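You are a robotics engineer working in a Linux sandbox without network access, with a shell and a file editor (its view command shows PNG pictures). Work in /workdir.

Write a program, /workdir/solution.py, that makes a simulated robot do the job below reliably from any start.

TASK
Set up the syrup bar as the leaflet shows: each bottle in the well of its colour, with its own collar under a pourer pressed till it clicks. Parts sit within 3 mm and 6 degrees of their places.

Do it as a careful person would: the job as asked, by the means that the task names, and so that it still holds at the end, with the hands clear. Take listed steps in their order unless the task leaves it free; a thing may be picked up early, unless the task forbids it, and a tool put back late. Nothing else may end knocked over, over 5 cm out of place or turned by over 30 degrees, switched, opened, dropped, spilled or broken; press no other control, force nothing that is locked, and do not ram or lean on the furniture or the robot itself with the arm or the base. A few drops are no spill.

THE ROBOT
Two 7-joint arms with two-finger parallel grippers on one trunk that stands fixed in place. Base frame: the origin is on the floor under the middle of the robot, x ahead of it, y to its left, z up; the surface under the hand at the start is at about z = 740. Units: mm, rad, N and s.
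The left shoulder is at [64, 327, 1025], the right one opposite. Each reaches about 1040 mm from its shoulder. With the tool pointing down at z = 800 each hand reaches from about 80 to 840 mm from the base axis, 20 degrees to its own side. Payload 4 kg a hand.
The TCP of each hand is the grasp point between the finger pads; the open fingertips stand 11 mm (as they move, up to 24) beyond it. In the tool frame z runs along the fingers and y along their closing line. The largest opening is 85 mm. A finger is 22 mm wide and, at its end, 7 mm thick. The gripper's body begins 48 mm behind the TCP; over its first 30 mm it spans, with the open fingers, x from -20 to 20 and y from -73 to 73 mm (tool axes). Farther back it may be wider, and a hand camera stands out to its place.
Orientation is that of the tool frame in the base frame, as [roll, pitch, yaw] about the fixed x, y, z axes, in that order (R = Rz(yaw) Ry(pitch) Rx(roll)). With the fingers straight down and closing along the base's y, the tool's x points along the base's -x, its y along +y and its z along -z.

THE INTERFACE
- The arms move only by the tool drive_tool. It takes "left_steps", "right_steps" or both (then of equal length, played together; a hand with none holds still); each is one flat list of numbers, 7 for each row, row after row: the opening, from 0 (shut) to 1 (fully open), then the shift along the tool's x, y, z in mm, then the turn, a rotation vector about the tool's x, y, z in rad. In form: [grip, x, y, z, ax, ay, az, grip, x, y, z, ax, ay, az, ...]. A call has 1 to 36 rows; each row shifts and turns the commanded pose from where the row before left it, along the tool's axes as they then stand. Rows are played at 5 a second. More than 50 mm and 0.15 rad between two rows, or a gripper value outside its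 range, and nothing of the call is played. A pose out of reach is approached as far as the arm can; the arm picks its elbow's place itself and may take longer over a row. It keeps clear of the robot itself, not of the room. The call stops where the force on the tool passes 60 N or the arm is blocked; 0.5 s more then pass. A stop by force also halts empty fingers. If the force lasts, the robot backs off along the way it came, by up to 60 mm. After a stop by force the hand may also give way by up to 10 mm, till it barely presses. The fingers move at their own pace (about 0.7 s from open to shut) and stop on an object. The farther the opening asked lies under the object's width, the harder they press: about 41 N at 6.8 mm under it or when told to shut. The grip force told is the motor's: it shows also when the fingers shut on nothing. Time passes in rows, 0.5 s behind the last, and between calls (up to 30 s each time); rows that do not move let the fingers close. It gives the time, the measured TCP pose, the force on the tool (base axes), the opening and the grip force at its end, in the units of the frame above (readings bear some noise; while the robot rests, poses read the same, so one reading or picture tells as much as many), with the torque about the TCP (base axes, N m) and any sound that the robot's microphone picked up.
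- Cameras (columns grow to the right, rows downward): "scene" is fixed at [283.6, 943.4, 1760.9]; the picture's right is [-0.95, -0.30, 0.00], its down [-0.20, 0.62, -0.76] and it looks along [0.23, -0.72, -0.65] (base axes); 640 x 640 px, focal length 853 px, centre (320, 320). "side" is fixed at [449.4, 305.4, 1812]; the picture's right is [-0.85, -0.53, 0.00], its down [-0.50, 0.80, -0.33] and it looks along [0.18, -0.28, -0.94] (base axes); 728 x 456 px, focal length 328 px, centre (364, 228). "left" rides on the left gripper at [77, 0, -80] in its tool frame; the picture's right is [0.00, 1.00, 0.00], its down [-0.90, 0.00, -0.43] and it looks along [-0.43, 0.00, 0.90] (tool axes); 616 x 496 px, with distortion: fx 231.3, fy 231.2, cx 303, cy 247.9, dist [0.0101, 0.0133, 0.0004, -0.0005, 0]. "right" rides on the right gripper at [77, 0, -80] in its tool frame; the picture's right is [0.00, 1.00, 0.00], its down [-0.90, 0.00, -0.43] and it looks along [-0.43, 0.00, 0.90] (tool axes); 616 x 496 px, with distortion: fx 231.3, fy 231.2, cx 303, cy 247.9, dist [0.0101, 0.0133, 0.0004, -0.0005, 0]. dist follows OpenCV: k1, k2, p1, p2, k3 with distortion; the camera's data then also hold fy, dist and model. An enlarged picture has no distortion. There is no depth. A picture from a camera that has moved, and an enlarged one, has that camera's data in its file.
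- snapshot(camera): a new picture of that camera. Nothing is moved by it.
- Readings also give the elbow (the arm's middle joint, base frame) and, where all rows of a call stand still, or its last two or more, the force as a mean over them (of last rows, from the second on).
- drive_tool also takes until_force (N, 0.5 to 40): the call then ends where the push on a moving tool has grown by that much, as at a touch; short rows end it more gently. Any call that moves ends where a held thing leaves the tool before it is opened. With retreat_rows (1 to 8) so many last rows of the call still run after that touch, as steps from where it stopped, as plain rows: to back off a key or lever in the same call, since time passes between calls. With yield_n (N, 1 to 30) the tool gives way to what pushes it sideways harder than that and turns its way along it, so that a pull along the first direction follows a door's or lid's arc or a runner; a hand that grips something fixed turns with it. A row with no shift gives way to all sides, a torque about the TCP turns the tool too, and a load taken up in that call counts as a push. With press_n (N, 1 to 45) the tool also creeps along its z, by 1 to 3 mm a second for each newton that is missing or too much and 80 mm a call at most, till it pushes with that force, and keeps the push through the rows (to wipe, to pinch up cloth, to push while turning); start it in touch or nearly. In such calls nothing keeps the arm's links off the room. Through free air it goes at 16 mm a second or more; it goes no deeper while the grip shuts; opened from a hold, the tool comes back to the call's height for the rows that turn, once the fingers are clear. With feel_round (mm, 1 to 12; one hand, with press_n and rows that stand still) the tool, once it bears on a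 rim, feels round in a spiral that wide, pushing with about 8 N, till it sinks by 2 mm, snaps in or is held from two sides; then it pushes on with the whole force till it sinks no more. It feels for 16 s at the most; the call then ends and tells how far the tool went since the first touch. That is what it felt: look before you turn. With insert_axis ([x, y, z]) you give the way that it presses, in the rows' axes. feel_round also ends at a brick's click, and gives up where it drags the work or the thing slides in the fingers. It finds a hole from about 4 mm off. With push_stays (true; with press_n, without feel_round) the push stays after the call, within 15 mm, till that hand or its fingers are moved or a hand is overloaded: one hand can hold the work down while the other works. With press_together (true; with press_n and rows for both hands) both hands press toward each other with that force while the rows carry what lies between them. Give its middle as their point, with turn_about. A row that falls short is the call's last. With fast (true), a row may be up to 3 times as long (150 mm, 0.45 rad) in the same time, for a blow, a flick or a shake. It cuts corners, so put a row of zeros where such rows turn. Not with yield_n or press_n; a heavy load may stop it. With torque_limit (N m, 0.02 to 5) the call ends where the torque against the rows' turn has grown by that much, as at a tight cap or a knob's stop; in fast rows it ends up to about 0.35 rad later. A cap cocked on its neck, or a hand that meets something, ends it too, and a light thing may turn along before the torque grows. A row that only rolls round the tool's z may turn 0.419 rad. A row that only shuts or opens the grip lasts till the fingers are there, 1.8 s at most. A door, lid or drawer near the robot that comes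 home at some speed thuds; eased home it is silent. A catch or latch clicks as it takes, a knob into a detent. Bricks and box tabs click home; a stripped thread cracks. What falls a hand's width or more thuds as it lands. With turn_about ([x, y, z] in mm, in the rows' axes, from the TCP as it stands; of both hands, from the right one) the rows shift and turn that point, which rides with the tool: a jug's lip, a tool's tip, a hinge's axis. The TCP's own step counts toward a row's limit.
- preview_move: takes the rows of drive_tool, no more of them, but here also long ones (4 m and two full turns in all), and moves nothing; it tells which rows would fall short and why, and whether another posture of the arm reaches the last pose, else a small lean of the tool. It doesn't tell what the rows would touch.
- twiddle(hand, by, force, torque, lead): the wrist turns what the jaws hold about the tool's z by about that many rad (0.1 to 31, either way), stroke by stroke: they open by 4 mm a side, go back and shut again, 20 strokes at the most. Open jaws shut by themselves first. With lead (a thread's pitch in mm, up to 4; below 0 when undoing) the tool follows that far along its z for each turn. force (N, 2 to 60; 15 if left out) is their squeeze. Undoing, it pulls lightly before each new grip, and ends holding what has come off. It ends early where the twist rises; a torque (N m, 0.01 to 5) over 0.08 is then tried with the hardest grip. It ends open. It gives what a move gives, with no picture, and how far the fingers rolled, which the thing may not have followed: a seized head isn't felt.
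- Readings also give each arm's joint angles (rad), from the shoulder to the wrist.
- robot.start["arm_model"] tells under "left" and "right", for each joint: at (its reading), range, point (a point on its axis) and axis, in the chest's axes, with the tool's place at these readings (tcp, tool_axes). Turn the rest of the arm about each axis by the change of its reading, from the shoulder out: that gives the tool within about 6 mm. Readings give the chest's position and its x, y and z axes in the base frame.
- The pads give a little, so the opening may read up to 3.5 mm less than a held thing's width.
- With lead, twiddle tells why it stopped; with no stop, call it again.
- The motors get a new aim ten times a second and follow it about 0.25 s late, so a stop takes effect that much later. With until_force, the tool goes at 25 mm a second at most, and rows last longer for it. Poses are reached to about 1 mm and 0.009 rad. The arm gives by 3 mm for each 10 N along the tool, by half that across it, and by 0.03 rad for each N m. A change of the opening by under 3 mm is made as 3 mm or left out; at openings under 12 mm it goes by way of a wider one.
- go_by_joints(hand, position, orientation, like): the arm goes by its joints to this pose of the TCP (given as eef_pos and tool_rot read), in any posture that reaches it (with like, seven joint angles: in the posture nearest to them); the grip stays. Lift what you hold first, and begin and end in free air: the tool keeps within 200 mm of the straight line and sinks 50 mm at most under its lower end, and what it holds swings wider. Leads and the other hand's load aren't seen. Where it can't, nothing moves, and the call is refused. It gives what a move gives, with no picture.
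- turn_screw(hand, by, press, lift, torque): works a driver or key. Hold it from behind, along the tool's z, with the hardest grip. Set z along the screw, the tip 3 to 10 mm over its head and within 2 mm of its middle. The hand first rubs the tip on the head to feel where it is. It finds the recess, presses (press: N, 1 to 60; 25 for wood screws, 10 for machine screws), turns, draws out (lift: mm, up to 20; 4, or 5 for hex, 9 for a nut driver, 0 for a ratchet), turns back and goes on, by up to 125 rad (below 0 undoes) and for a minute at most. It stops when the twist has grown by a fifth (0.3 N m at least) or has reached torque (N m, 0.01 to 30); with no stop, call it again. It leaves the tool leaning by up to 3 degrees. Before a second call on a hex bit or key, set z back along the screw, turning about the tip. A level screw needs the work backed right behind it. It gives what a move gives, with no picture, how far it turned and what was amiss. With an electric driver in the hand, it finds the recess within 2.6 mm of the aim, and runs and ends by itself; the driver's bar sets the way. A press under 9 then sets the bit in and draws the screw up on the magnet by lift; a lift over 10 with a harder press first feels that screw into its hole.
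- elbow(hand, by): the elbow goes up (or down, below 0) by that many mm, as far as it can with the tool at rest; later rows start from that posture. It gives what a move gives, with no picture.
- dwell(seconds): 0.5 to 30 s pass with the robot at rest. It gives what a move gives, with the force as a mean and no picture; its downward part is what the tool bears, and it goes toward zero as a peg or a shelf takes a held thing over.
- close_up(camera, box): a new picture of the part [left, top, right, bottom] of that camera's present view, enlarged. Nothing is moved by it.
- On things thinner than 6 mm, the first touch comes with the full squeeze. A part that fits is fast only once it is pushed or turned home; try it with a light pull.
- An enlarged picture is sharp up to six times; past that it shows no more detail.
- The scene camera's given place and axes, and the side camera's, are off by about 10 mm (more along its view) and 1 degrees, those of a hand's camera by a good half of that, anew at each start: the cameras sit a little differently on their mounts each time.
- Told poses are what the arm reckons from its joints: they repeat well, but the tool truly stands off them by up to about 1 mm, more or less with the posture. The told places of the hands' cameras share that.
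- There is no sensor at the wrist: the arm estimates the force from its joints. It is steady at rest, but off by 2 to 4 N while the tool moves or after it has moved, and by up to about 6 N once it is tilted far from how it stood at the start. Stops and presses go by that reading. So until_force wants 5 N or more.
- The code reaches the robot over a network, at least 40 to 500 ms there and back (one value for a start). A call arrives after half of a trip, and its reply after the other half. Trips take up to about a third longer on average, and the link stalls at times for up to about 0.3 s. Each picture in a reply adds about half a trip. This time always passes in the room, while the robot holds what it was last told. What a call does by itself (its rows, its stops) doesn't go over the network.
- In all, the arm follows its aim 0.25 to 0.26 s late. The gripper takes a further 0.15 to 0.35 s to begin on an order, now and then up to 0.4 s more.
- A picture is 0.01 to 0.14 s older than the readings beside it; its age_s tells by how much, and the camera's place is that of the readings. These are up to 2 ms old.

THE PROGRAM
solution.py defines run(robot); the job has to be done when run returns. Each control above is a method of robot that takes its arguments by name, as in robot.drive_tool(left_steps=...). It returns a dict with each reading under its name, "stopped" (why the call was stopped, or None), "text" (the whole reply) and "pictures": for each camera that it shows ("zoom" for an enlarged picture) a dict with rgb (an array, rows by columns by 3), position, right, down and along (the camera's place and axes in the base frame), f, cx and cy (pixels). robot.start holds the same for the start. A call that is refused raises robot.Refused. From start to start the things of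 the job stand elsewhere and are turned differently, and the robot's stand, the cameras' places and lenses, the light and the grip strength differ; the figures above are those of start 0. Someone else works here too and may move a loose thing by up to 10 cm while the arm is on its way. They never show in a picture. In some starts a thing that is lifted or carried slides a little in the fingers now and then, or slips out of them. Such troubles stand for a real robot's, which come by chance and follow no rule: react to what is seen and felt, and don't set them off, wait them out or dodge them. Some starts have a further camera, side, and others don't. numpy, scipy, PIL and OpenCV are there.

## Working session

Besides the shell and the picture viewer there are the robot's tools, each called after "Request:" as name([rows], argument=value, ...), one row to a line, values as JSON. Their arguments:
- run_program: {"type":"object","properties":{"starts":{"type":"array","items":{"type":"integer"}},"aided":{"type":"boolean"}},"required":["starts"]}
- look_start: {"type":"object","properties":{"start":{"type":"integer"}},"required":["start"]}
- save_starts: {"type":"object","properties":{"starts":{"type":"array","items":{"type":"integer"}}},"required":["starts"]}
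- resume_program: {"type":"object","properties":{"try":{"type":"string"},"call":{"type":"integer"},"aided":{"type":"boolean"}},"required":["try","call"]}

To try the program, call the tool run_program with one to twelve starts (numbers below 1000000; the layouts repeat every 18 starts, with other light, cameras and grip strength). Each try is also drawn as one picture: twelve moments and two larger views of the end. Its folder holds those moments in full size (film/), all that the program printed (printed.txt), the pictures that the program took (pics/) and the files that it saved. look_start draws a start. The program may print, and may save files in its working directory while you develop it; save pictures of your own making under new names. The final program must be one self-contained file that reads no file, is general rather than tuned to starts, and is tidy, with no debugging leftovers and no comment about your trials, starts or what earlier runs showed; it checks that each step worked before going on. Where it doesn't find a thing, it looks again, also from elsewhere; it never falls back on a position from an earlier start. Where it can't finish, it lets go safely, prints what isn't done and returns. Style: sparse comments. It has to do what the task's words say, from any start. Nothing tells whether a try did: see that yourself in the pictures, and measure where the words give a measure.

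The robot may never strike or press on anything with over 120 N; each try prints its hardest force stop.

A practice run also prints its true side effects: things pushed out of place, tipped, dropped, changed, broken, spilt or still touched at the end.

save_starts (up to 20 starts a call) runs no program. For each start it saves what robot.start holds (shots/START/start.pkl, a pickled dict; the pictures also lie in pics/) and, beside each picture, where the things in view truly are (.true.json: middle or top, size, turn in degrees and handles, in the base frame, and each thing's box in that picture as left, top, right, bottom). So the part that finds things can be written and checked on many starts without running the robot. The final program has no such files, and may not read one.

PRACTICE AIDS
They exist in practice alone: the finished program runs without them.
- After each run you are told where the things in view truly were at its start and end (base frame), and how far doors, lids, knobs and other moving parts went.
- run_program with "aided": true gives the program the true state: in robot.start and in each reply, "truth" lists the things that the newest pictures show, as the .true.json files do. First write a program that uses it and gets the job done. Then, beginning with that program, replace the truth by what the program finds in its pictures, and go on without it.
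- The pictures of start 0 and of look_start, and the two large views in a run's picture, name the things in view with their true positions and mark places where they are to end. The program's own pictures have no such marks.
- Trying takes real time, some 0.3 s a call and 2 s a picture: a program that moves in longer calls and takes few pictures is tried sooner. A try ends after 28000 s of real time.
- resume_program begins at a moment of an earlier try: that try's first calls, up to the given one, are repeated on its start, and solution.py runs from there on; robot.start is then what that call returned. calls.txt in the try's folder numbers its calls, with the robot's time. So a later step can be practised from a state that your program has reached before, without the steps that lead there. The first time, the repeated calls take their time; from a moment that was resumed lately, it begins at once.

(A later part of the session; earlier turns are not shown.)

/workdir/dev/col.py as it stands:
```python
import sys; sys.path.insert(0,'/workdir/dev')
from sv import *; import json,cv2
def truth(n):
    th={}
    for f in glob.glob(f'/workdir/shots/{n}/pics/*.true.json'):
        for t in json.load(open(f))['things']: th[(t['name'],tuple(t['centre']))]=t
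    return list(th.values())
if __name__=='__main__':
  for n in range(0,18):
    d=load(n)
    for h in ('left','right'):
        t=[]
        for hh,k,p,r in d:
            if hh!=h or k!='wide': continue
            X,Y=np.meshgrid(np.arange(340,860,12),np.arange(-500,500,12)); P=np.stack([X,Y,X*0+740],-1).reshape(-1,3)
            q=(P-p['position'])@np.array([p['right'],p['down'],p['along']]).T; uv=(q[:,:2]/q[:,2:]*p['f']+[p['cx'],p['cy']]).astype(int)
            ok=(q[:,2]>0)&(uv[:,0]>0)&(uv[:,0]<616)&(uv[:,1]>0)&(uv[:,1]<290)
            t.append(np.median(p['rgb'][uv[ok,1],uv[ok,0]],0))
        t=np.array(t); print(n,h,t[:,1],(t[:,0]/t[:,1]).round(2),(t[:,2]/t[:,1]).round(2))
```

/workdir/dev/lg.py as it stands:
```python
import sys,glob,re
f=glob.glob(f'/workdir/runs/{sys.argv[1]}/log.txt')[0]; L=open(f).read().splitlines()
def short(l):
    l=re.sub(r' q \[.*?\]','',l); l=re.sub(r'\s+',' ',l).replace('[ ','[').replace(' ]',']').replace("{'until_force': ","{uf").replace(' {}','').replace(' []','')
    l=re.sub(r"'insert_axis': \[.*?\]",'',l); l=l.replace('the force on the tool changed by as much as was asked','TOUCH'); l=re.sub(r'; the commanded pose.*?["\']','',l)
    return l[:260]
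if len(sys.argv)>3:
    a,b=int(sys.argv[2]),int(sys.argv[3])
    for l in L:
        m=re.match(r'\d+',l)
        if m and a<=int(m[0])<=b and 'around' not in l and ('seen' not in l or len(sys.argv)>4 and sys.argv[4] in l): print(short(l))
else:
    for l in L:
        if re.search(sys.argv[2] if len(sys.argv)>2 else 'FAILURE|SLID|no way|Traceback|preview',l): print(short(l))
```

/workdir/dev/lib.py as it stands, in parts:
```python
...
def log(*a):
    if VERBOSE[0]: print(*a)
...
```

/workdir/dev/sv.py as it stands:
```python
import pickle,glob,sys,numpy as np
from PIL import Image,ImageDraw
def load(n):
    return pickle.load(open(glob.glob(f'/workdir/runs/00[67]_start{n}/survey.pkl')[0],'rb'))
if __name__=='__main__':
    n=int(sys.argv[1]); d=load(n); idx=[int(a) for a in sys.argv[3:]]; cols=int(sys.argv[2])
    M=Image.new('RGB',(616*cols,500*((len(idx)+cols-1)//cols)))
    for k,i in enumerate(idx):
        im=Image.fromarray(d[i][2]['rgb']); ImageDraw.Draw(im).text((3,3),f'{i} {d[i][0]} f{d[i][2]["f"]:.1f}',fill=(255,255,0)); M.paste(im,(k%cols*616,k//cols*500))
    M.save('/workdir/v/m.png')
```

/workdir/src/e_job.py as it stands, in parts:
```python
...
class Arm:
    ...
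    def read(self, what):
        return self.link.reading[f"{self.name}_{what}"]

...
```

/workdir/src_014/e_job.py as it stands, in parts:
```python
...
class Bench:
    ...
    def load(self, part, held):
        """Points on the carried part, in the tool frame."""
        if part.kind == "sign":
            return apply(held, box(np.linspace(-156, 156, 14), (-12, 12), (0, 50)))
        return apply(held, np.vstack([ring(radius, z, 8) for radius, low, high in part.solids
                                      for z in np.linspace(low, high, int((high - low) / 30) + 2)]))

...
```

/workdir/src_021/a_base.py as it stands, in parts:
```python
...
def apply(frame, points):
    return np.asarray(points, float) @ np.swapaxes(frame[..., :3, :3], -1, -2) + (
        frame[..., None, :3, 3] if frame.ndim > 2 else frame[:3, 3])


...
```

View /workdir/runs/022_start25/film.png

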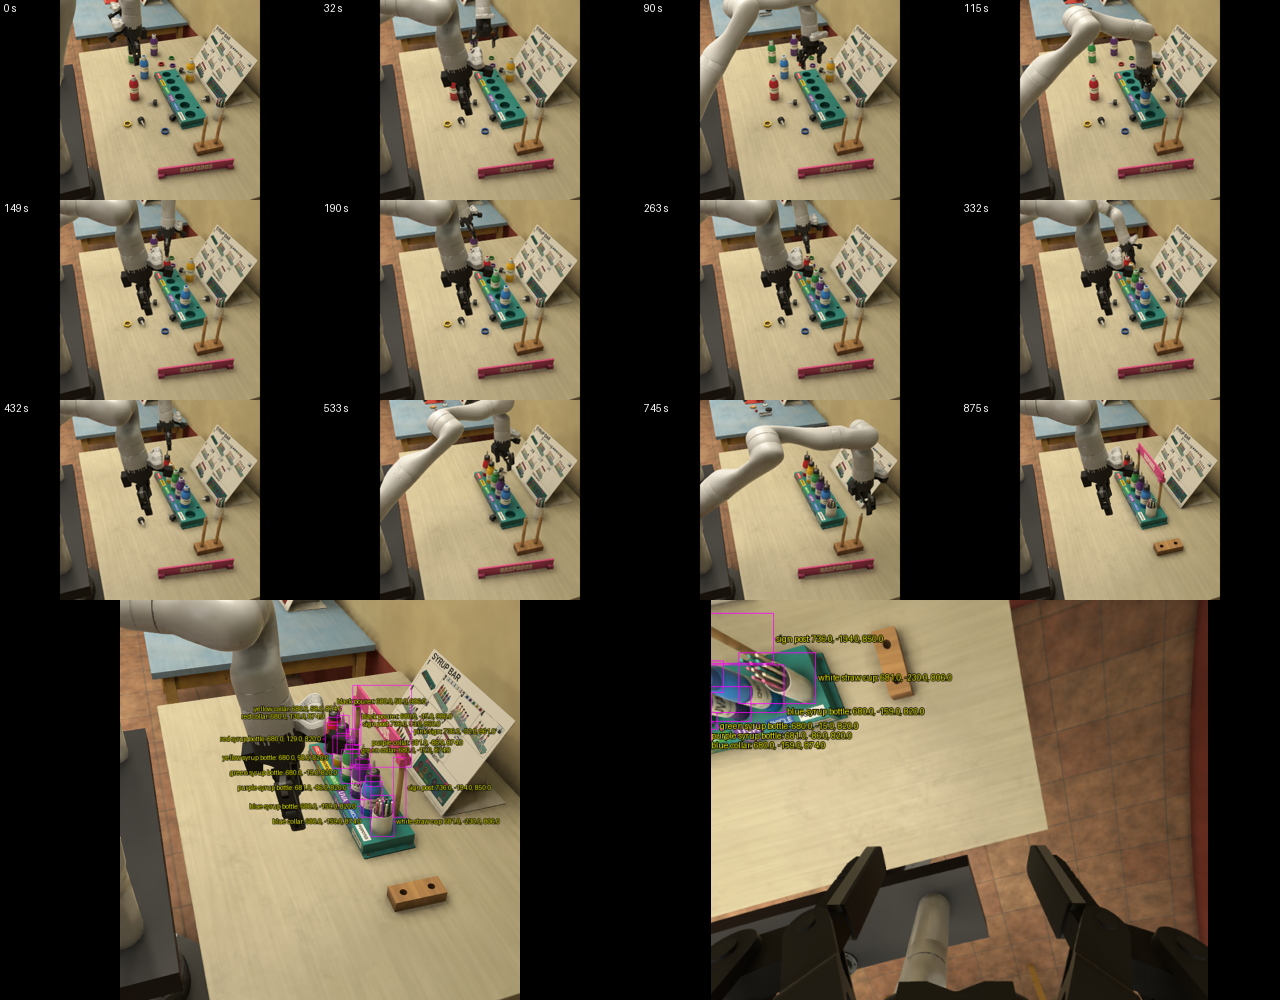

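```bash
cd /workdir/dev; cat > t19.py <<'E'
from lib import *
for d in sorted(glob.glob('/workdir/runs/0[012][0-9]_*')):
    try: s=pickle.load(open(d+'/state.pkl','rb'))
    except Exception: continue
    if int(d.split('/')[-1][:3])<15: continue
    rack=s['end']['job']['rack']; inv=np.linalg.inv(rack)
    f=[x for x in s.get('fits',[]) if x[1]=='sign' and x[4]=='confirm']
    posts=[p['frame'] for p in s['end']['parts'] if p['kind']=='post']
    if not f: continue
    x=f[-1]
    tops=[(apply(inv@p,(0,0,200))[:2]-(56,144*np.sign((inv@p)[1,3]))).round(1).tolist() for p in posts]
    L=open(d+'/log.txt').read().split('\n'); rem=[l.split()[2:] for l in L if 'remaining' in l][-1]
    print(d.split('/')[-1],'goal',((inv@x[5])[:2,3]-(56,0)).round(1),'seen',((inv@x[3])[:3,3]-(56,0,196)).round(1),round(x[6],2),tops,rem)
E
python3 t19.py
```

```text
015_start2 goal [-0.1 -0.2] seen [-0.  0. -0.] 0.9 [[-0.1, -0.2], [-0.2, -0.2]] ['-0.0', '-0.0']
015_start3 goal [-0.1 -0.4] seen [-0.9 -0.4 -0.3] 0.84 [[0.4, -0.5], [-0.5, -0.2]] ['-1.0', '-1.0']
015_start4 goal [-0.1 -0.2] seen [-0.5 -0.3 -0.5] 0.81 [[-0.4, 0.1], [0.3, -0.4]] ['-2.6', '-2.6']
016_start1 goal [-0.4  0.4] seen [-0.5 -0.4  0.1] 0.87 [[-0.8, 0.2], [-0.1, 0.6]] ['0.2', '0.2']
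016_start11 goal [-0.  -0.1] seen [-0.1  0.5  0.2] 0.86 [[-0.2, -0.5], [0.1, 0.3]] ['0.3', '0.3']
016_start14 goal [ 0.3 -0.6] seen [0.2 0.3 0.5] 0.83 [[0.4, -0.3], [0.3, -0.9]] ['-0.2', '-0.2']
016_start6 goal [-0.3 -0.3] seen [-0.6  0.6  0.4] 0.84 [[-0.4, -0.1], [-0.3, -0.5]] ['4.8', '4.6']
016_start7 goal [ 0.1 -0.1] seen [ 0.2 -0.2  0.3] 0.86 [[-0.0, 0.4], [0.2, -0.5]] ['0.1', '0.1']
016_start8 goal [-0.3 -0.1] seen [ 0.3 -0.6  0.1] 0.86 [[-0.5, -0.1], [0.0, -0.0]] ['2.7', '3.0']
016_start9 goal [-0.4  0.2] seen [-0.1  0.2  0.5] 0.87 [[-0.3, 0.1], [-0.5, 0.2]] ['-0.2', '-0.2']
017_start18 goal [-0.8  0.3] seen [-1.  -0.7  0.7] 0.84 [[-0.7, 0.0], [-1.0, 0.7]] ['0.0', '0.0']
017_start20 goal [-0.2  0.3] seen [-0.8  1.3  0.2] 0.88 [[-0.5, 0.3], [0.1, 0.3]] ['0.1', '0.1']
017_start21 goal [ 0.1 -0.6] seen [-0.7 -0.   0.2] 0.86 [[0.6, -0.7], [-0.5, -0.5]] ['4.6', '4.5']
017_start23 goal [-0.3 -0.2] seen [-0.8  0.7  0.6] 0.85 [[-0.2, -0.4], [-0.4, -0.1]] ['-0.3', '-0.3']
017_start28 goal [-0.1 -0.2] seen [-1.  -1.1 -0.4] 0.85 [[-0.1, -0.2], [-0.2, -0.2]] ['-0.3', '-0.3']
019_start35 goal [0.1 0.2] seen [-0.3 -0.  -0.2] 0.87 [[0.7, -0.1], [-0.6, 0.5]] ['-0.2', '-0.2']
021_start22 goal [-0.1  0.4] seen [-0.4 -0.2  0.4] 0.85 [[-0.3, -0.0], [-0.0, 0.9]] ['-0.0', '-0.0']
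021_start30 goal [ 0.2 -0.2] seen [-0.6 -0.4  0.3] 0.85 [[0.1, 0.2], [0.3, -0.6]] ['-0.3', '-0.3']
021_start31 goal [-0.3 -0. ] seen [-2.3 -0.3  0. ] 0.86 [[-0.2, -0.7], [-0.3, 0.7]] ['0.2', '0.2']
021_start33 goal [-0.7 -0. ] seen [-0.8 -0.   0.1] 0.86 [[-0.4, -0.4], [-1.0, 0.4]] ['0.1', '0.1']
021_start34 goal [0.  0.1] seen [ 1.1  0.1 -0.1] 0.85 [[-0.3, -0.1], [0.3, 0.3]] ['3.8', '3.8']
021_start53 goal [-0.2 -0.2] seen [ 0.2 -0.9  0.1] 0.85 [[-0.2, -0.0], [-0.1, -0.3]] ['-0.0', '-0.0']
022_start19 goal [-0. -0.] seen [-0.4 -0.5  0.5] 0.87 [[-0.3, -0.5], [0.2, 0.4]] ['0.1', '0.1']
022_start24 goal [-0.1 -0.1] seen [-0.6 -0.2  0.2] 0.87 [[-0.1, -0.5], [-0.1, 0.3]] ['-0.2', '-0.2']
022_start25 goal [ 0.  -0.2] seen [ 0.5 -1.8  0.6] 0.83 [[0.3, -0.1], [-0.2, -0.4]] ['0.1', '0.1']
022_start26 goal [-0.   0.2] seen [-0.1 -0.2  0.4] 0.85 [[0.1, 0.2], [-0.2, 0.2]] ['-0.2', '-0.2']
022_start27 goal [-0.3 -0.5] seen [-0.9 -0.8  0.1] 0.86 [[0.0, -0.5], [-0.7, -0.5]] ['0.1', '0.1']
022_start29 goal [-0.2 -0.1] seen [-0.6 -0.   0.2] 0.84 [[0.0, -0.5], [-0.3, 0.2]] ['0.3', '0.3']
```

Request:
run_program(starts=[32,36,38,39,41,46])

```text
start 32: the program ran to its end; ended at 1015 s after 521 calls; force stops 0; side effects: none; picture: runs/023_start32/film.png
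truly, at the start (base frame, mm): red syrup bottle middle [423.0, 109.0, 814.0], turned -54.0 degrees; red collar middle [559.0, 269.0, 746.0], turned -107.0 degrees; yellow syrup bottle middle [732.0, 247.0, 814.0], turned -92.0 degrees; yellow collar middle [599.0, -233.0, 746.0], turned 121.0 degrees; green syrup bottle middle [821.0, 236.0, 814.0], turned -174.0 degrees; green collar middle [574.0, -149.0, 746.0], turned 42.0 degrees; purple syrup bottle middle [575.0, 361.0, 814.0], turned 178.0 degrees; purple collar middle [549.0, 191.0, 746.0], turned 151.0 degrees; blue syrup bottle middle [661.0, 425.0, 814.0], turned 120.0 degrees; blue collar middle [466.0, 261.0, 746.0], turned -116.0 degrees; white straw cup middle [784.0, -38.0, 800.0], turned 113.0 degrees; sign post middle [538.0, -421.0, 844.0], turned -108.0 degrees; sign post middle [601.0, -441.0, 844.0], turned -108.0 degrees; pink sign middle [774.0, -327.0, 765.0], turned -90.0 degrees; black pourer middle [511.0, -85.0, 756.0], turned 18.0 degrees; black pourer middle [418.0, -153.0, 756.0], turned 37.0 degrees
truly, at the end (base frame, mm): red syrup bottle middle [680.0, 130.0, 820.0], turned -54.0 degrees; red collar middle [680.0, 131.0, 874.0], turned -107.0 degrees; yellow syrup bottle middle [680.0, 58.0, 820.0], turned -103.0 degrees; yellow collar middle [681.0, 58.0, 874.0], turned 133.0 degrees; green syrup bottle middle [680.0, -14.0, 820.0], turned 174.0 degrees; green collar middle [680.0, -14.0, 874.0], turned 42.0 degrees; purple syrup bottle middle [680.0, -87.0, 820.0], turned 178.0 degrees; purple collar middle [680.0, -87.0, 874.0], turned 128.0 degrees; blue syrup bottle middle [680.0, -159.0, 820.0], turned 120.0 degrees; blue collar middle [680.0, -159.0, 874.0], turned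 -140.0 degrees; white straw cup middle [681.0, -230.0, 806.0], turned 113.0 degrees; sign post middle [736.0, 94.0, 850.0], turned -108.0 degrees; sign post middle [736.0, -194.0, 850.0], turned -84.0 degrees; pink sign middle [736.0, -51.0, 961.0], turned 90.0 degrees; black pourer middle [680.0, 58.0, 906.0], turned -169.0 degrees; black pourer middle [680.0, -14.0, 906.0], turned -144.0 degrees
The syrup bar is set up.
calls 521 clock 1014.6 real 791 surveys 1

start 36: the program ran to its end; ended at 898 s after 592 calls; force stops 0; side effects: none; picture: runs/023_start36/film.png
truly, at the start (base frame, mm): red syrup bottle middle [592.0, 401.0, 814.0], turned 172.0 degrees; red collar middle [406.0, -26.0, 746.0], turned -107.0 degrees; yellow syrup bottle middle [726.0, 210.0, 814.0], turned -117.0 degrees; yellow collar middle [513.0, 179.0, 746.0], turned -40.0 degrees; green syrup bottle middle [682.0, 332.0, 814.0], turned -12.0 degrees; green collar middle [544.0, 64.0, 746.0], turned 39.0 degrees; purple syrup bottle middle [598.0, 209.0, 814.0], turned -128.0 degrees; purple collar middle [428.0, -114.0, 746.0], turned 27.0 degrees; blue syrup bottle middle [485.0, 279.0, 814.0], turned 131.0 degrees; blue collar middle [395.0, -188.0, 746.0], turned -6.0 degrees; white straw cup middle [382.0, -409.0, 800.0], turned 101.0 degrees; sign post middle [696.0, -419.0, 844.0], turned -99.0 degrees; sign post middle [761.0, -429.0, 844.0], turned -99.0 degrees; pink sign middle [595.0, -324.0, 765.0], turned 179.0 degrees; black pourer middle [526.0, -8.0, 756.0], turned -109.0 degrees; black pourer middle [797.0, 91.0, 756.0], turned -11.0 degrees
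truly, at the end (base frame, mm): red syrup bottle middle [680.0, 130.0, 820.0], turned 161.0 degrees; red collar middle [680.0, 131.0, 874.0], turned -97.0 degrees; yellow syrup bottle middle [680.0, 58.0, 820.0], turned -129.0 degrees; yellow collar middle [680.0, 58.0, 874.0], turned -89.0 degrees; green syrup bottle middle [680.0, -15.0, 820.0], turned -36.0 degrees; green collar middle [680.0, -14.0, 874.0], turned 25.0 degrees; purple syrup bottle middle [680.0, -87.0, 820.0], turned -140.0 degrees; purple collar middle [679.0, -87.0, 874.0], turned 26.0 degrees; blue syrup bottle middle [681.0, -158.0, 820.0], turned 107.0 degrees; blue collar middle [681.0, -157.0, 874.0], turned 52.0 degrees; white straw cup middle [681.0, -231.0, 806.0], turned 77.0 degrees; sign post middle [736.0, -194.0, 850.0], turned -87.0 degrees; sign post middle [736.0, 93.0, 850.0], turned -63.0 degrees; pink sign middle [735.0, -50.0, 961.0], turned 90.0 degrees; black pourer middle [680.0, -15.0, 906.0], turned 96.0 degrees; black pourer middle [681.0, -158.0, 906.0], turned -144.0 degrees
note: the fingers missed the green collar
The syrup bar is set up.
calls 592 clock 897.6 real 730 surveys 2

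start 38: the program ran to its end; ended at 1224 s after 624 calls; force stops 0; side effects: none; picture: runs/023_start38/film.png
truly, at the start (base frame, mm): red syrup bottle middle [766.0, 213.0, 814.0], turned 96.0 degrees; red collar middle [828.0, 121.0, 746.0], turned -92.0 degrees; yellow syrup bottle middle [553.0, -4.0, 814.0], turned 59.0 degrees; yellow collar middle [802.0, -67.0, 746.0], turned 177.0 degrees; green syrup bottle middle [660.0, 406.0, 814.0], turned -41.0 degrees; green collar middle [702.0, 319.0, 746.0], turned -56.0 degrees; purple syrup bottle middle [902.0, 254.0, 814.0], turned 22.0 degrees; purple collar middle [505.0, 180.0, 746.0], turned 31.0 degrees; blue syrup bottle middle [548.0, 292.0, 814.0], turned -106.0 degrees; blue collar middle [400.0, -201.0, 746.0], turned 83.0 degrees; white straw cup middle [418.0, -457.0, 800.0], turned 7.0 degrees; sign post middle [633.0, -462.0, 844.0], turned -79.0 degrees; sign post middle [698.0, -449.0, 844.0], turned -79.0 degrees; pink sign middle [782.0, -335.0, 765.0], turned 16.0 degrees; black pourer middle [487.0, -158.0, 756.0], turned 25.0 degrees; black pourer middle [402.0, -30.0, 756.0], turned -43.0 degrees
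truly, at the end (base frame, mm): red syrup bottle middle [680.0, 129.0, 820.0], turned 94.0 degrees; red collar middle [680.0, 129.0, 874.0], turned -91.0 degrees; yellow syrup bottle middle [680.0, 58.0, 820.0], turned 71.0 degrees; yellow collar middle [680.0, 58.0, 874.0], turned -147.0 degrees; green syrup bottle middle [681.0, -14.0, 820.0], turned -65.0 degrees; green collar middle [681.0, -14.0, 874.0], turned -57.0 degrees; purple syrup bottle middle [680.0, -85.0, 820.0], turned 22.0 degrees; purple collar middle [680.0, -85.0, 874.0], turned 7.0 degrees; blue syrup bottle middle [680.0, -157.0, 820.0], turned -95.0 degrees; blue collar middle [680.0, -157.0, 874.0], turned 44.0 degrees; white straw cup middle [680.0, -229.0, 806.0], turned -29.0 degrees; sign post middle [736.0, -194.0, 850.0], turned -55.0 degrees; sign post middle [736.0, 94.0, 850.0], turned -72.0 degrees; pink sign middle [737.0, -51.0, 961.0], turned 90.0 degrees; black pourer middle [680.0, 58.0, 906.0], turned 168.0 degrees; black pourer middle [680.0, 129.0, 906.0], turned -180.0 degrees
note: the red bottle slipped out
note: the fingers missed the green collar
The syrup bar is set up.
calls 624 clock 1223.8 real 948 surveys 3

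start 39: the program ran to its end; ended at 1133 s after 698 calls; force stops 0; side effects: none; picture: runs/023_start39/film.png
truly, at the start (base frame, mm): red syrup bottle middle [575.0, 104.0, 814.0], turned -91.0 degrees; red collar middle [794.0, 108.0, 746.0], turned 78.0 degrees; yellow syrup bottle middle [450.0, 144.0, 814.0], turned -159.0 degrees; yellow collar middle [571.0, -226.0, 746.0], turned 27.0 degrees; green syrup bottle middle [589.0, 350.0, 814.0], turned -93.0 degrees; green collar middle [497.0, 243.0, 746.0], turned -26.0 degrees; purple syrup bottle middle [355.0, -126.0, 814.0], turned 167.0 degrees; purple collar middle [509.0, -308.0, 746.0], turned 177.0 degrees; blue syrup bottle middle [900.0, 122.0, 814.0], turned 60.0 degrees; blue collar middle [493.0, -117.0, 746.0], turned -18.0 degrees; white straw cup middle [857.0, -467.0, 800.0], turned 85.0 degrees; sign post middle [639.0, -518.0, 844.0], turned -116.0 degrees; sign post middle [699.0, -546.0, 844.0], turned -116.0 degrees; pink sign middle [650.0, -445.0, 765.0], turned 0.0 degrees; black pourer middle [477.0, 77.0, 756.0], turned -178.0 degrees; black pourer middle [595.0, -398.0, 756.0], turned 177.0 degrees
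truly, at the end (base frame, mm): red syrup bottle middle [680.0, 30.0, 820.0], turned -94.0 degrees; red collar middle [680.0, 30.0, 874.0], turned 64.0 degrees; yellow syrup bottle middle [681.0, -43.0, 820.0], turned 177.0 degrees; yellow collar middle [681.0, -42.0, 874.0], turned 39.0 degrees; green syrup bottle middle [680.0, -114.0, 820.0], turned -93.0 degrees; green collar middle [681.0, -114.0, 874.0], turned -51.0 degrees; purple syrup bottle middle [680.0, -186.0, 820.0], turned 142.0 degrees; purple collar middle [680.0, -186.0, 874.0], turned 176.0 degrees; blue syrup bottle middle [681.0, -257.0, 820.0], turned 36.0 degrees; blue collar middle [681.0, -258.0, 874.0], turned -31.0 degrees; white straw cup middle [680.0, -330.0, 806.0], turned 145.0 degrees; sign post middle [736.0, -294.0, 850.0], turned -104.0 degrees; sign post middle [736.0, -6.0, 850.0], turned -80.0 degrees; pink sign middle [736.0, -151.0, 961.0], turned -90.0 degrees; black pourer middle [681.0, -257.0, 906.0], turned -120.0 degrees; black pourer middle [680.0, -186.0, 906.0], turned 151.0 degrees
note: the pourer is not where it was
note: the fingers met something over the sign
The syrup bar is set up.
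calls 698 clock 1132.9 real 980 surveys 3

start 41: the program ran to its end; ended at 1200 s after 681 calls; force stops 0; side effects: none; picture: runs/023_start41/film.png
truly, at the start (base frame, mm): red syrup bottle middle [678.0, 412.0, 814.0], turned 84.0 degrees; red collar middle [526.0, 187.0, 746.0], turned 127.0 degrees; yellow syrup bottle middle [681.0, 493.0, 814.0], turned 16.0 degrees; yellow collar middle [867.0, -161.0, 746.0], turned -97.0 degrees; green syrup bottle middle [763.0, 363.0, 814.0], turned 77.0 degrees; green collar middle [438.0, -25.0, 746.0], turned -11.0 degrees; purple syrup bottle middle [652.0, 310.0, 814.0], turned 79.0 degrees; purple collar middle [460.0, 331.0, 746.0], turned -109.0 degrees; blue syrup bottle middle [427.0, 185.0, 814.0], turned 116.0 degrees; blue collar middle [787.0, -116.0, 746.0], turned 40.0 degrees; white straw cup middle [424.0, -146.0, 800.0], turned -132.0 degrees; sign post middle [605.0, -363.0, 844.0], turned -62.0 degrees; sign post middle [663.0, -331.0, 844.0], turned -62.0 degrees; pink sign middle [750.0, -256.0, 765.0], turned -178.0 degrees; black pourer middle [777.0, 237.0, 756.0], turned -177.0 degrees; black pourer middle [811.0, 168.0, 756.0], turned 173.0 degrees
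truly, at the end (base frame, mm): red syrup bottle middle [680.0, 230.0, 820.0], turned 85.0 degrees; red collar middle [681.0, 229.0, 874.0], turned 126.0 degrees; yellow syrup bottle middle [680.0, 158.0, 820.0], turned -8.0 degrees; yellow collar middle [680.0, 158.0, 874.0], turned -72.0 degrees; green syrup bottle middle [680.0, 86.0, 820.0], turned 65.0 degrees; green collar middle [680.0, 87.0, 874.0], turned 1.0 degrees; purple syrup bottle middle [680.0, 14.0, 820.0], turned 55.0 degrees; purple collar middle [680.0, 14.0, 874.0], turned -133.0 degrees; blue syrup bottle middle [680.0, -59.0, 820.0], turned 92.0 degrees; blue collar middle [680.0, -59.0, 874.0], turned 66.0 degrees; white straw cup middle [681.0, -130.0, 806.0], turned -109.0 degrees; sign post middle [736.0, 194.0, 850.0], turned -62.0 degrees; sign post middle [736.0, -94.0, 850.0], turned -50.0 degrees; pink sign middle [735.0, 50.0, 961.0], turned 90.0 degrees; black pourer middle [680.0, 158.0, 906.0], turned 180.0 degrees; black pourer middle [680.0, 86.0, 906.0], turned 171.0 degrees
note: the pourer slipped out
note: the post was not carried to its place
The syrup bar is set up.
calls 681 clock 1200.2 real 965 surveys 3

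start 46: the program ran to its end; ended at 1064 s after 568 calls; force stops 0; side effects: none; picture: runs/023_start46/film.png
truly, at the start (base frame, mm): red syrup bottle middle [559.0, 303.0, 814.0], turned -61.0 degrees; red collar middle [498.0, 188.0, 746.0], turned 70.0 degrees; yellow syrup bottle middle [805.0, 127.0, 814.0], turned -105.0 degrees; yellow collar middle [798.0, -125.0, 746.0], turned 108.0 degrees; green syrup bottle middle [731.0, 336.0, 814.0], turned 6.0 degrees; green collar middle [875.0, 267.0, 746.0], turned 110.0 degrees; purple syrup bottle middle [795.0, 19.0, 814.0], turned 42.0 degrees; purple collar middle [775.0, 261.0, 746.0], turned -115.0 degrees; blue syrup bottle middle [584.0, 215.0, 814.0], turned -56.0 degrees; blue collar middle [478.0, 37.0, 746.0], turned 133.0 degrees; white straw cup middle [778.0, -223.0, 800.0], turned -174.0 degrees; sign post middle [642.0, -527.0, 844.0], turned -70.0 degrees; sign post middle [704.0, -505.0, 844.0], turned -70.0 degrees; pink sign middle [522.0, -338.0, 765.0], turned -32.0 degrees; black pourer middle [358.0, 17.0, 756.0], turned 31.0 degrees; black pourer middle [479.0, -157.0, 756.0], turned -100.0 degrees
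truly, at the end (base frame, mm): red syrup bottle middle [680.0, 79.0, 820.0], turned -70.0 degrees; red collar middle [680.0, 80.0, 874.0], turned 93.0 degrees; yellow syrup bottle middle [680.0, 8.0, 820.0], turned -117.0 degrees; yellow collar middle [681.0, 8.0, 874.0], turned 107.0 degrees; green syrup bottle middle [680.0, -64.0, 820.0], turned -16.0 degrees; green collar middle [680.0, -65.0, 874.0], turned 96.0 degrees; purple syrup bottle middle [680.0, -137.0, 820.0], turned 32.0 degrees; purple collar middle [680.0, -137.0, 874.0], turned -149.0 degrees; blue syrup bottle middle [680.0, -208.0, 820.0], turned -92.0 degrees; blue collar middle [680.0, -208.0, 874.0], turned 145.0 degrees; white straw cup middle [679.0, -281.0, 806.0], turned -141.0 degrees; sign post middle [736.0, 44.0, 850.0], turned -58.0 degrees; sign post middle [736.0, -244.0, 850.0], turned -60.0 degrees; pink sign middle [735.0, -101.0, 961.0], turned -90.0 degrees; black pourer middle [680.0, -208.0, 906.0], turned 165.0 degrees; black pourer middle [680.0, -137.0, 906.0], turned 123.0 degrees
note: the fingers missed the purple collar
The syrup bar is set up.
calls 568 clock 1063.6 real 847 surveys 2
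```

```bash
cd /workdir/dev; for r in 32 36 38 39 41 46; do echo == $r; python3 lg.py 023_start$r | cut -c1-200; done; show(){ c=$(grep "FAILURE $2" ../runs/023_start$1/log.txt | head -1 | cut -d' ' -f1); echo "--- $1 $2"; python3 lg.py 023_start$1 $((c-$3)) $((c+1)) | grep -v "seen" | cut -c1-260; }; show 36 "the fingers missed" 8; show 38 "the fingers missed" 8; show 46 "the fingers missed" 8; show 39 "the fingers met" 12; show 41 "the post was not" 8
```

```text
== 32
== 36
161 in hand [0.1 -0.1 0.6] 0.0 0.88 loose [-1.1 -0.1 1.9] 0.7 0.98 SLID
182 FAILURE the fingers missed the green collar
263 in hand [0.1 -0.1 0.5] 0.0 0.87 loose [-0.9 -0.1 1.7] 0.8 0.97 SLID
506 in hand [0.2 -0.1 0.8] 0.3 0.72 loose [-1.7 -0.1 1.7] 1.3 0.87 SLID
540 preview: right hand would fall short: row 11, 12, 13, 14, 15, 16, 17, 18, 19, 20 (row 11: joint 1 at its end (1 is at the shoulder); short by 13.0 mm and 0.017 rad; another posture of the arm reac
== 38
79 FAILURE the red bottle slipped out
220 FAILURE the fingers missed the green collar
== 39
340 FAILURE the pourer is not where it was
413 in hand [0.2 -0.1 -0.1] 0.2 0.77 loose [-0.9 -0.1 0.4] 2.1 0.89 SLID
625 FAILURE the fingers met something over the sign
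== 41
300 in hand [-0.4 -0.1 -0.3] 0.1 0.72 loose [1.6 -0.1 0.8] 7.2 0.94 SLID
333 FAILURE the pourer slipped out
541 in hand [0.2 -0.1 0.7] 0.1 0.75 loose [-1.6 -0.1 0.3] 1.4 0.88 SLID
587 FAILURE the post was not carried to its place
== 46
155 FAILURE the fingers missed the purple collar
487 in hand [0.5 0. 0.3] 0.1 0.7 loose [-0.8 0. 3.6] 1.1 0.93 SLID
--- 36 the fingers missed
176 left 5 at [543.8 64.8 826.6] [-71.8 10.1 -0.1] err [-0.6 -0.2 -0.] F [0.6, 1.2, -0.7] gap 84.8
177 inspect green collar [0.1 0.4 0.] 0.0 0.91 colour 1 at [544.9 64.1 741.2]
178 left 2 at [543.7 64.9 826.4] [-71.8 10.1 -0.1] err [-0.6 -0.1 -0.2] F [0.5, 1.1, -0.9] gap 54.0
179 left 3 at [544. 65.3 802.] [-71.8 10. -0.1] err [-0.5 -0.1 0.4] F [0.7, -1.1, -0.1] gap 54.0
180 left 8 {uf8} at [544.2 65.6 766.7] [-71.8 10. -0.1] err [-0.3 0.2 0.1] F [0.6, 0.8, 1.6] gap 54.0
181 left 2 at [544.1 65.8 766.7] [-72.2 10. -0.1] err [-0.3 0.3 0.1] F [0.8, -0.3, 1.7] gap 0.0
182 left 2 at [544.1 65.8 766.7] [-72.2 10. -0.1] err [-0.2 0.2 0.] F [0.9, -0.1, 1.7] gap 53.6
182 FAILURE the fingers missed the green collar
183 left 5 at [544.6 66.2 847.2] [-72.2 10.1 -0.1] err [0.5 0.4 0.5] F [0.5, -0.9, -2.0] gap 53.6
--- 38 the fingers missed
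214 left 5 at [700.5 320.8 825.7] [-0.1 10. -0.] err [-0.3 0.1 -0.] F [0.8, 0.3, 1.1] gap 85.1
215 inspect green collar [-0.1 0. 0.] 0.0 0.91 colour 1 at [702. 320.7 740.3]
216 left 2 at [700.6 320.8 826.2] [-0.1 10. -0.] err [-0.1 0.1 0.5] F [0.7, 0.2, 1.2] gap 54.5
217 left 3 at [701.2 320.9 800.8] [-0.1 10. -0.] err [0.5 0.2 0.1] F [1.0, 1.0, 2.4] gap 54.5
218 left 8 {uf8} at [700.8 321.2 766.1] [-0.2 10. 0.1] err [0.1 0.5 0.4] F [2.9, -1.0, 0.6] gap 54.5
219 left 2 at [701. 321.3 765.3] [-0.1 10. 0.1] err [0.3 0.5 -0.5] F [2.9, 0.3, 1.5] gap 0.0
220 left 2 at [701.1 321.4 765.7] [-0.1 10. 0.1] err [0.3 0.5 0.] F [2.9, 0.0, 1.4] gap 54.1
220 FAILURE the fingers missed the green collar
221 left 5 at [700.8 321.4 845.9] [-0.1 10. 0.1] err [-0.3 0. 0.2] F [-0.1, 0.2, -1.8] gap 54.1
--- 46 the fingers missed
149 left 5 at [773.2 262.5 825.5] [-24.2 20.1 -0.2] err [0.2 -0.8 -0.2] F [-0.7, 0.1, 2.4] gap 85.2
150 inspect purple collar [-0.9 0.4 0.] 0.0 0.91 colour 1 at [774.9 262.4 739.5]
151 left 2 at [773.2 262.6 825.9] [-24.2 20.1 -0.2] err [0.2 -0.5 0.2] F [-0.8, 0.1, 2.3] gap 53.9
152 left 3 at [771.9 263.5 800.2] [-24.2 20.1 -0.2] err [-0.1 -0.2 -0.5] F [-1.0, 0.4, 1.6] gap 53.9
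153 left 7 {uf8} at [772. 263. 765.1] [-24.2 20.1 -0.2] err [-0. -0.7 -0.6] F [-0.2, -0.5, 1.2] gap 53.9
154 left 2 at [772.1 263.1 765.6] [-23.9 20.1 -0.1] err [0.1 -0.4 0.] F [-1.0, -0.3, 0.4] gap 0.0
155 left 2 at [772.1 263.1 765.6] [-23.9 20.1 -0.1] err [0.1 -0.3 0.] F [-1.1, -0.4, 0.3] gap 53.9
155 FAILURE the fingers missed the purple collar
156 left 5 at [772.6 263.1 845.] [-23.9 20.1 -0.2] err [0.5 0. -0.6] F [-0.2, -0.2, 0.9] gap 53.9
--- 39 the fingers met
613 right 2 at [422. -140.3 791.1] [-0. -10.1 0.1] err [0. 0. 0.] F [0.7, 0.4, -0.6] gap 20.0
614 right 4 at [420.9 -140. 833.2] [-0. -10. 0.1] err [-1.1 0.3 0.1] F [-0.9, 0.3, -0.7] gap 20.0
615 right 3 at [421.1 -140.2 851.7] [-0. -10. 0.1] err [-0.6 -0.2 0.2] F [0.9, 1.0, 0.1] gap 20.0
616 right 2 at [421.1 -140.2 851.5] [-0. -10.1 0.1] err [-0.4 -0.1 -0.] F [0.9, 1.1, 0.0] gap 85.2
616 == checkpoint 1016.5
616 plan sign right 2.18 direct pick [425.9 -140. 792.2] [0. -30. -0.] 26.0 place [736.6 -156.1 988.2] [-90. -30. -0.] 20.0
618 right 11 at [425.5 -141. 920.8] [-0.1 -29.8 -0.2] err [-0.4 -1. -0.1] F [-0.8, -1.4, -1.2] gap 85.2
621 right 5 at [425.2 -140.4 851.5] [-0.1 -29.8 -0.2] err [-0.7 -0.4 -0.7] F [0.8, -0.2, -1.0] gap 85.2
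622 inspect sign [-0.9 -0.5 0.] 0.0 0.83 colour 1 at [419.1 -140.5 740.9]
623 right 2 at [425.3 -140.4 851.8] [-0.1 -29.7 -0.2] err [-0.5 -0.3 -0.2] F [0.8, -0.3, -1.1] gap 25.6
624 right 3 at [425.3 -140.9 822.2] [0.3 -30.1 -0.] err [0.2 -0.4 -0.3] F [0.0, -0.1, 0.7] gap 25.6
625 right 7 {uf8} at [425. -140.5 816.5] [0.3 -30.2 -0.1] err [-0.1 0. 24.3] F [-0.7, -1.1, 0.1] gap 25.6 ["stopped in row 4 (right hand): TOUCHs line, as far along as t"]
625 FAILURE the fingers met something over the sign
626 right 5 at [425.2 -141. 895.8] [0.4 -30.1 -0.] err [0.2 -0.5 -0.7] F [-1.0, -2.6, -1.0] gap 25.6
--- 41 the post was not
579 right 4 at [600. -366.8 972.9] [36.1 34.9 0.1] err [0.3 -0. 0.] F [-0.5, -0.6, -1.7] gap 14.1
580 right 3 at [599.9 -367. 987.9] [36.1 34.9 0.1] err [-0.1 -0.2 0.] F [-0.3, 0.2, -1.9] gap 14.1
581 right 3 at [600.1 -367. 973.4] [36. 34.9 0.1] err [0.3 -0.3 0.2] F [-0.9, 0.1, 0.9] gap 14.1
582 in hand [-0.4 -0.1 -0.2] 0.2 0.96 loose [-0.5 -0.1 -0.1] 0.2 0.97 
583 right 10 {uf6} at [600.1 -367.6 931.2] [36.1 35.3 -0.2] err [0.3 -0.8 3.9] F [-0.5, 0.1, 1.6] gap 14.1 ["stopped in row 10 (right hand): TOUCHs line, as far along as "]
584 right 2 at [600.1 -367.6 931.2] [36.1 35.3 -0.2] err [0. 0. 0.] F [-0.5, 0.2, 1.0] gap 31.4
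585 right 4 at [599.3 -367.2 973.6] [36.1 35.3 -0.2] err [-0.8 0.4 0.4] F [0.6, 0.6, -1.5] gap 31.4
586 right 3 at [599.5 -366.4 990.2] [36.2 34.8 0.1] err [-0.2 0.4 -0.7] F [0.6, -0.1, -1.1] gap 31.4
587 right 2 at [599.3 -366.3 991.2] [36.1 34.8 0.2] err [-0.3 0.4 0.5] F [1.0, 0.7, -1.1] gap 84.7
587 FAILURE the post was not carried to its place
588 right 4 at [599.3 -366.6 1033.1] [36.2 34.8 0.2] err [0. -0.3 -0.1] F [-0.1, 1.3, -1.6] gap 84.7
```

```bash
cd /workdir/dev; python3 lg.py 023_start36 "seen green collar" | cut -c1-200; python3 lg.py 023_start38 "seen green collar" | cut -c1-200;  python3 lg.py 023_start46 "seen purple collar" | cut -c1-200; python3 lg.py 023_start39 "seen sign|inspect sign|plan sign" | cut -c1-200; python3 lg.py 023_start41 568 580 | cut -c1-200; python3 lg.py 023_start41 "plan post" | cut -c1-200; python3 lg.py 023_start39 660 698 | grep -v "seen\|around" | cut -c1-200 | tail -32
```

```text
46 seen green collar [(0.82, 544.8, 63.7, 1), (0.22, 543.4, 64.7, 0), (0.14, 551.8, 36.0, 1)]
230 seen green collar [(0.83, 510.3, 130.9, 1), (0.25, 510.3, 128.3, 0), (0.13, 502.6, 103.0, 1)]
46 seen green collar [(0.8, 702.1, 319.7, 1), (0.24, 705.3, 304.7, 0), (0.15, 673.7, 317.4, 1)]
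127 seen green collar [(0.83, 702.2, 320.7, 1), (0.26, 702.5, 317.4, 0), (0.13, 696.0, 348.8, 0)]
265 seen green collar [(0.84, 645.6, 295.5, 1), (0.22, 648.7, 279.7, 0), (0.12, 652.5, 323.6, 1)]
42 seen purple collar [(0.77, 775.8, 262.0, 1), (0.22, 770.5, 260.0, 0), (0.15, 803.9, 268.7, 1)]
203 seen purple collar [(0.83, 822.1, 339.5, 1), (0.3, 821.3, 334.8, 0), (0.13, 815.3, 311.0, 1)]
42 seen sign [(0.72, 650.3, -444.6, 1)]
388 seen sign [(0.74, 650.1, -445.0, 1)]
598 plan sign right 3.39 relay pick [651.8 -445. 791.5] [-0. -10. -0.] 26.0 place [421.7 -140. 791.5] [0. -10. -0.] 20.0
604 inspect sign [0.3 -0.1 0.] 0.2 0.82 colour 1 at [650.5 -445.1 740.9]
616 plan sign right 2.18 direct pick [425.9 -140. 792.2] [0. -30. -0.] 26.0 place [736.6 -156.1 988.2] [-90. -30. -0.] 20.0
622 inspect sign [-0.9 -0.5 0.] 0.0 0.83 colour 1 at [419.1 -140.5 740.9]
670 seen sign [(0.75, 370.0, -154.5, 1)]
670 plan sign right 2.48 direct pick [375.9 -154.5 792.2] [0. -30. -0.] 26.0 place [736.6 -156.1 988.2] [-90. -30. -0.] 20.0
678 inspect sign [-1. -0.1 0.] 0.2 0.81 colour 1 at [369. -154.6 740.9]
568 confirm post [0.2 -0.8 -0.2] 0.1 0.92
568 rack offset [-0.1 -0.6] 1.0
568 == checkpoint 1008.7
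568 plan post right 0.95 direct pick [600.3 -366.2 930.9] [36. 35. -0.] 32.0 place [730.5 190.6 936.9] [36. 35. -0.] 26.0
570 right 10 at [600.8 -366.4 991.5] [36.1 34.9 0.1] err [0.5 -0.2 0.6] F [1.4, -0.3, -1.1] gap 84.7
573 right 2 at [601. -366.3 991.5] [36. 34.8 0.1] err [0.7 -0.1 0.6] F [1.4, -0.3, -1.3] gap 84.7
574 inspect post [-0.6 -0.6 0.] 0.0 0.93 colour 1 at [604.8 -363.1 739.9]
575 right 2 at [601.1 -366.4 991.1] [36.1 34.8 0.1] err [0.6 -0.2 0.1] F [1.4, -0.7, -0.8] gap 31.4
576 right 3 at [600.4 -366.7 962.] [36. 34.8 0.1] err [0.7 0.1 -0.2] F [-0.2, 0.0, 0.0] gap 31.4
577 right 7 {uf8} at [600. -366.9 930.9] [36. 35.3 -0.1] err [0.3 -0.1 0.] F [1.1, 0.2, 0.2] gap 31.4
578 right 2 at [599.9 -366.8 931.2] [36.1 35.3 -0.2] err [0.1 -0. 0.3] F [1.2, 0.1, 0.5] gap 14.1
579 right 4 at [600. -366.8 972.9] [36.1 34.9 0.1] err [0.3 -0. 0.] F [-0.5, -0.6, -1.7] gap 14.1
580 right 3 at [599.9 -367. 987.9] [36.1 34.9 0.1] err [-0.1 -0.2 0.] F [-0.3, 0.2, -1.9] gap 14.1
548 plan post right 0.31 direct pick [660.3 -331. 931.2] [0. 20. -0.] 32.0 place [733. -94.4 937.2] [12. 20. -0.] 26.0
568 plan post right 0.95 direct pick [600.3 -366.2 930.9] [36. 35. -0.] 32.0 place [730.5 190.6 936.9] [36. 35. -0.] 26.0
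635 plan post left 0.98 direct pick [600.4 -358.2 930.1] [-48. 42. -0.] 32.0 place [730.7 199.8 936.1] [-48. 42. -0.] 26.0
660 left 8 at [599.8 408.9 1116.2] [-0.1 20. -0.1] err [-0.2 -1.1 1.2] F [-0.8, 1.7, 0.0] gap 85.2
663 left 13 at [379.3 29.6 1104.8] [-0.2 15.1 0.] err [-0.7 -0.4 -0.2] F [0.9, 1.6, 1.3] gap 85.2
666 left 11 at [699.4 89.9 1055.1] [-14.8 29.9 0.2] err [-0.6 -0.1 0.1] F [-0.6, 1.0, 0.6] gap 85.2
669 left 15 at [629.9 -99.7 1000.2] [-100.1 20.1 -0.] err [-0.6 0.1 0.2] F [0.7, 0.2, 1.0] gap 85.2
670 leaflet [812. -210. 740.9] 1.3228590488433838
670 block [668.9 -531.9 740.9] 0.8362932517966842
670 == checkpoint 1084.3
670 plan sign right 2.48 direct pick [375.9 -154.5 792.2] [0. -30. -0.] 26.0 place [736.6 -156.1 988.2] [-90. -30. -0.] 20.0
672 left 19 at [399.8 490.5 1130.4] [15. 11.9 0.] err [-0.2 0.5 0.4] F [-0.6, 0.9, -1.4] gap 85.2
674 right 13 at [376. -155.4 921.7] [0.4 -30. -0.] err [0.1 -0.9 0.8] F [-0.1, -0.1, -0.3] gap 85.2
677 right 5 at [377.1 -155.2 852.4] [0.4 -30. -0.] err [1.2 -0.7 0.2] F [2.2, 0.5, -1.3] gap 85.2
678 inspect sign [-1. -0.1 0.] 0.2 0.81 colour 1 at [369. -154.6 740.9]
679 right 2 at [377.2 -155.1 852.6] [0.4 -30. -0.] err [1. -0.4 0.3] F [2.2, 0.5, -1.3] gap 25.6
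680 right 3 at [374.7 -155.4 823.1] [0.4 -30. -0.] err [-0.2 -0.8 0.6] F [0.3, -2.0, -0.1] gap 25.6
681 right 7 {uf8} at [375.5 -154.7 792.] [0.4 -30. -0.] err [0.6 -0.1 -0.2] F [0.0, -0.1, 1.2] gap 25.6
682 right 2 at [375.4 -154.7 792.] [0.4 -30. -0.] err [0.3 -0.1 -0.2] F [0.4, -0.1, 1.2] gap 8.0
683 right 4 at [374.9 -155.2 834.2] [0.4 -30. 0.1] err [-0. -0.6 -0.] F [-0.4, -0.5, -3.2] gap 8.0
684 right 29 at [736.2 -156.4 1022.] [-89.9 -29.8 0.2] err [-0.4 0.2 1.] F [-0.1, 0.5, -1.6] gap 8.0
685 in hand [0.1 -0.2 0.3] 0.1 0.84 loose [2.4 -0.2 1.1] 1.1 0.85 
685 rack offset [0. 0.] nan
686 right 2 at [735.7 -156.7 1017.2] [-89.9 -29.8 0.2] err [-0.7 0.1 -0.1] F [0.4, 0.5, -1.3] gap 8.0
687 right 7 {uf6} at [735.7 -155.7 988.5] [-90.2 -30.1 0.3] err [-0.7 1.1 5.2] F [0.3, 2.2, 1.0] gap 8.0 ["stopped in row 7 (right hand): TOUCHs line, as far along as t"]
687 remaining 0.2 0.2
688 right 2 at [735.8 -155.7 988.5] [-90.2 -30.1 0.3] err [0.1 0. 0.] F [0.3, 2.3, 0.5] gap 20.0
689 right 4 at [736.5 -155.8 1030.3] [-90.2 -30.1 0.3] err [0.7 -0.1 -0.2] F [0.3, 1.4, -0.5] gap 20.0
690 right 3 at [726.1 -157.2 1048.2] [-89.7 -30.2 -0.2] err [0.4 -0.7 -0.] F [1.0, 0.9, -1.0] gap 20.0
691 right 2 at [726. -156.8 1047.9] [-89.7 -30.2 -0.2] err [0.2 -0.2 -0.3] F [1.0, 0.7, -1.0] gap 85.2
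693 right 25 at [691. -166.7 1122.9] [20.2 29.8 0.] err [0.1 0.2 1.] F [0.2, 2.4, -0.2] gap 85.2
694 confirm sign [-0.3 -0.2 0.5] 0.2 0.84
695 right 4 at [691. -166.8 1164.7] [20.1 29.7 -0.] err [0. -0.1 -0.2] F [-0.4, 2.2, -0.2] gap 85.2
696 right 2 at [691. -166.9 1164.7] [20.1 29.7 -0.] err [0. -0.2 -0.2] F [-0.4, 2.0, -0.2] gap 85.2
698 right 13 at [399.5 -489.7 1130.7] [-15. 11.9 0.] err [-0.5 0.3 0.7] F [1.1, 0.8, 0.3] gap 85.2
```

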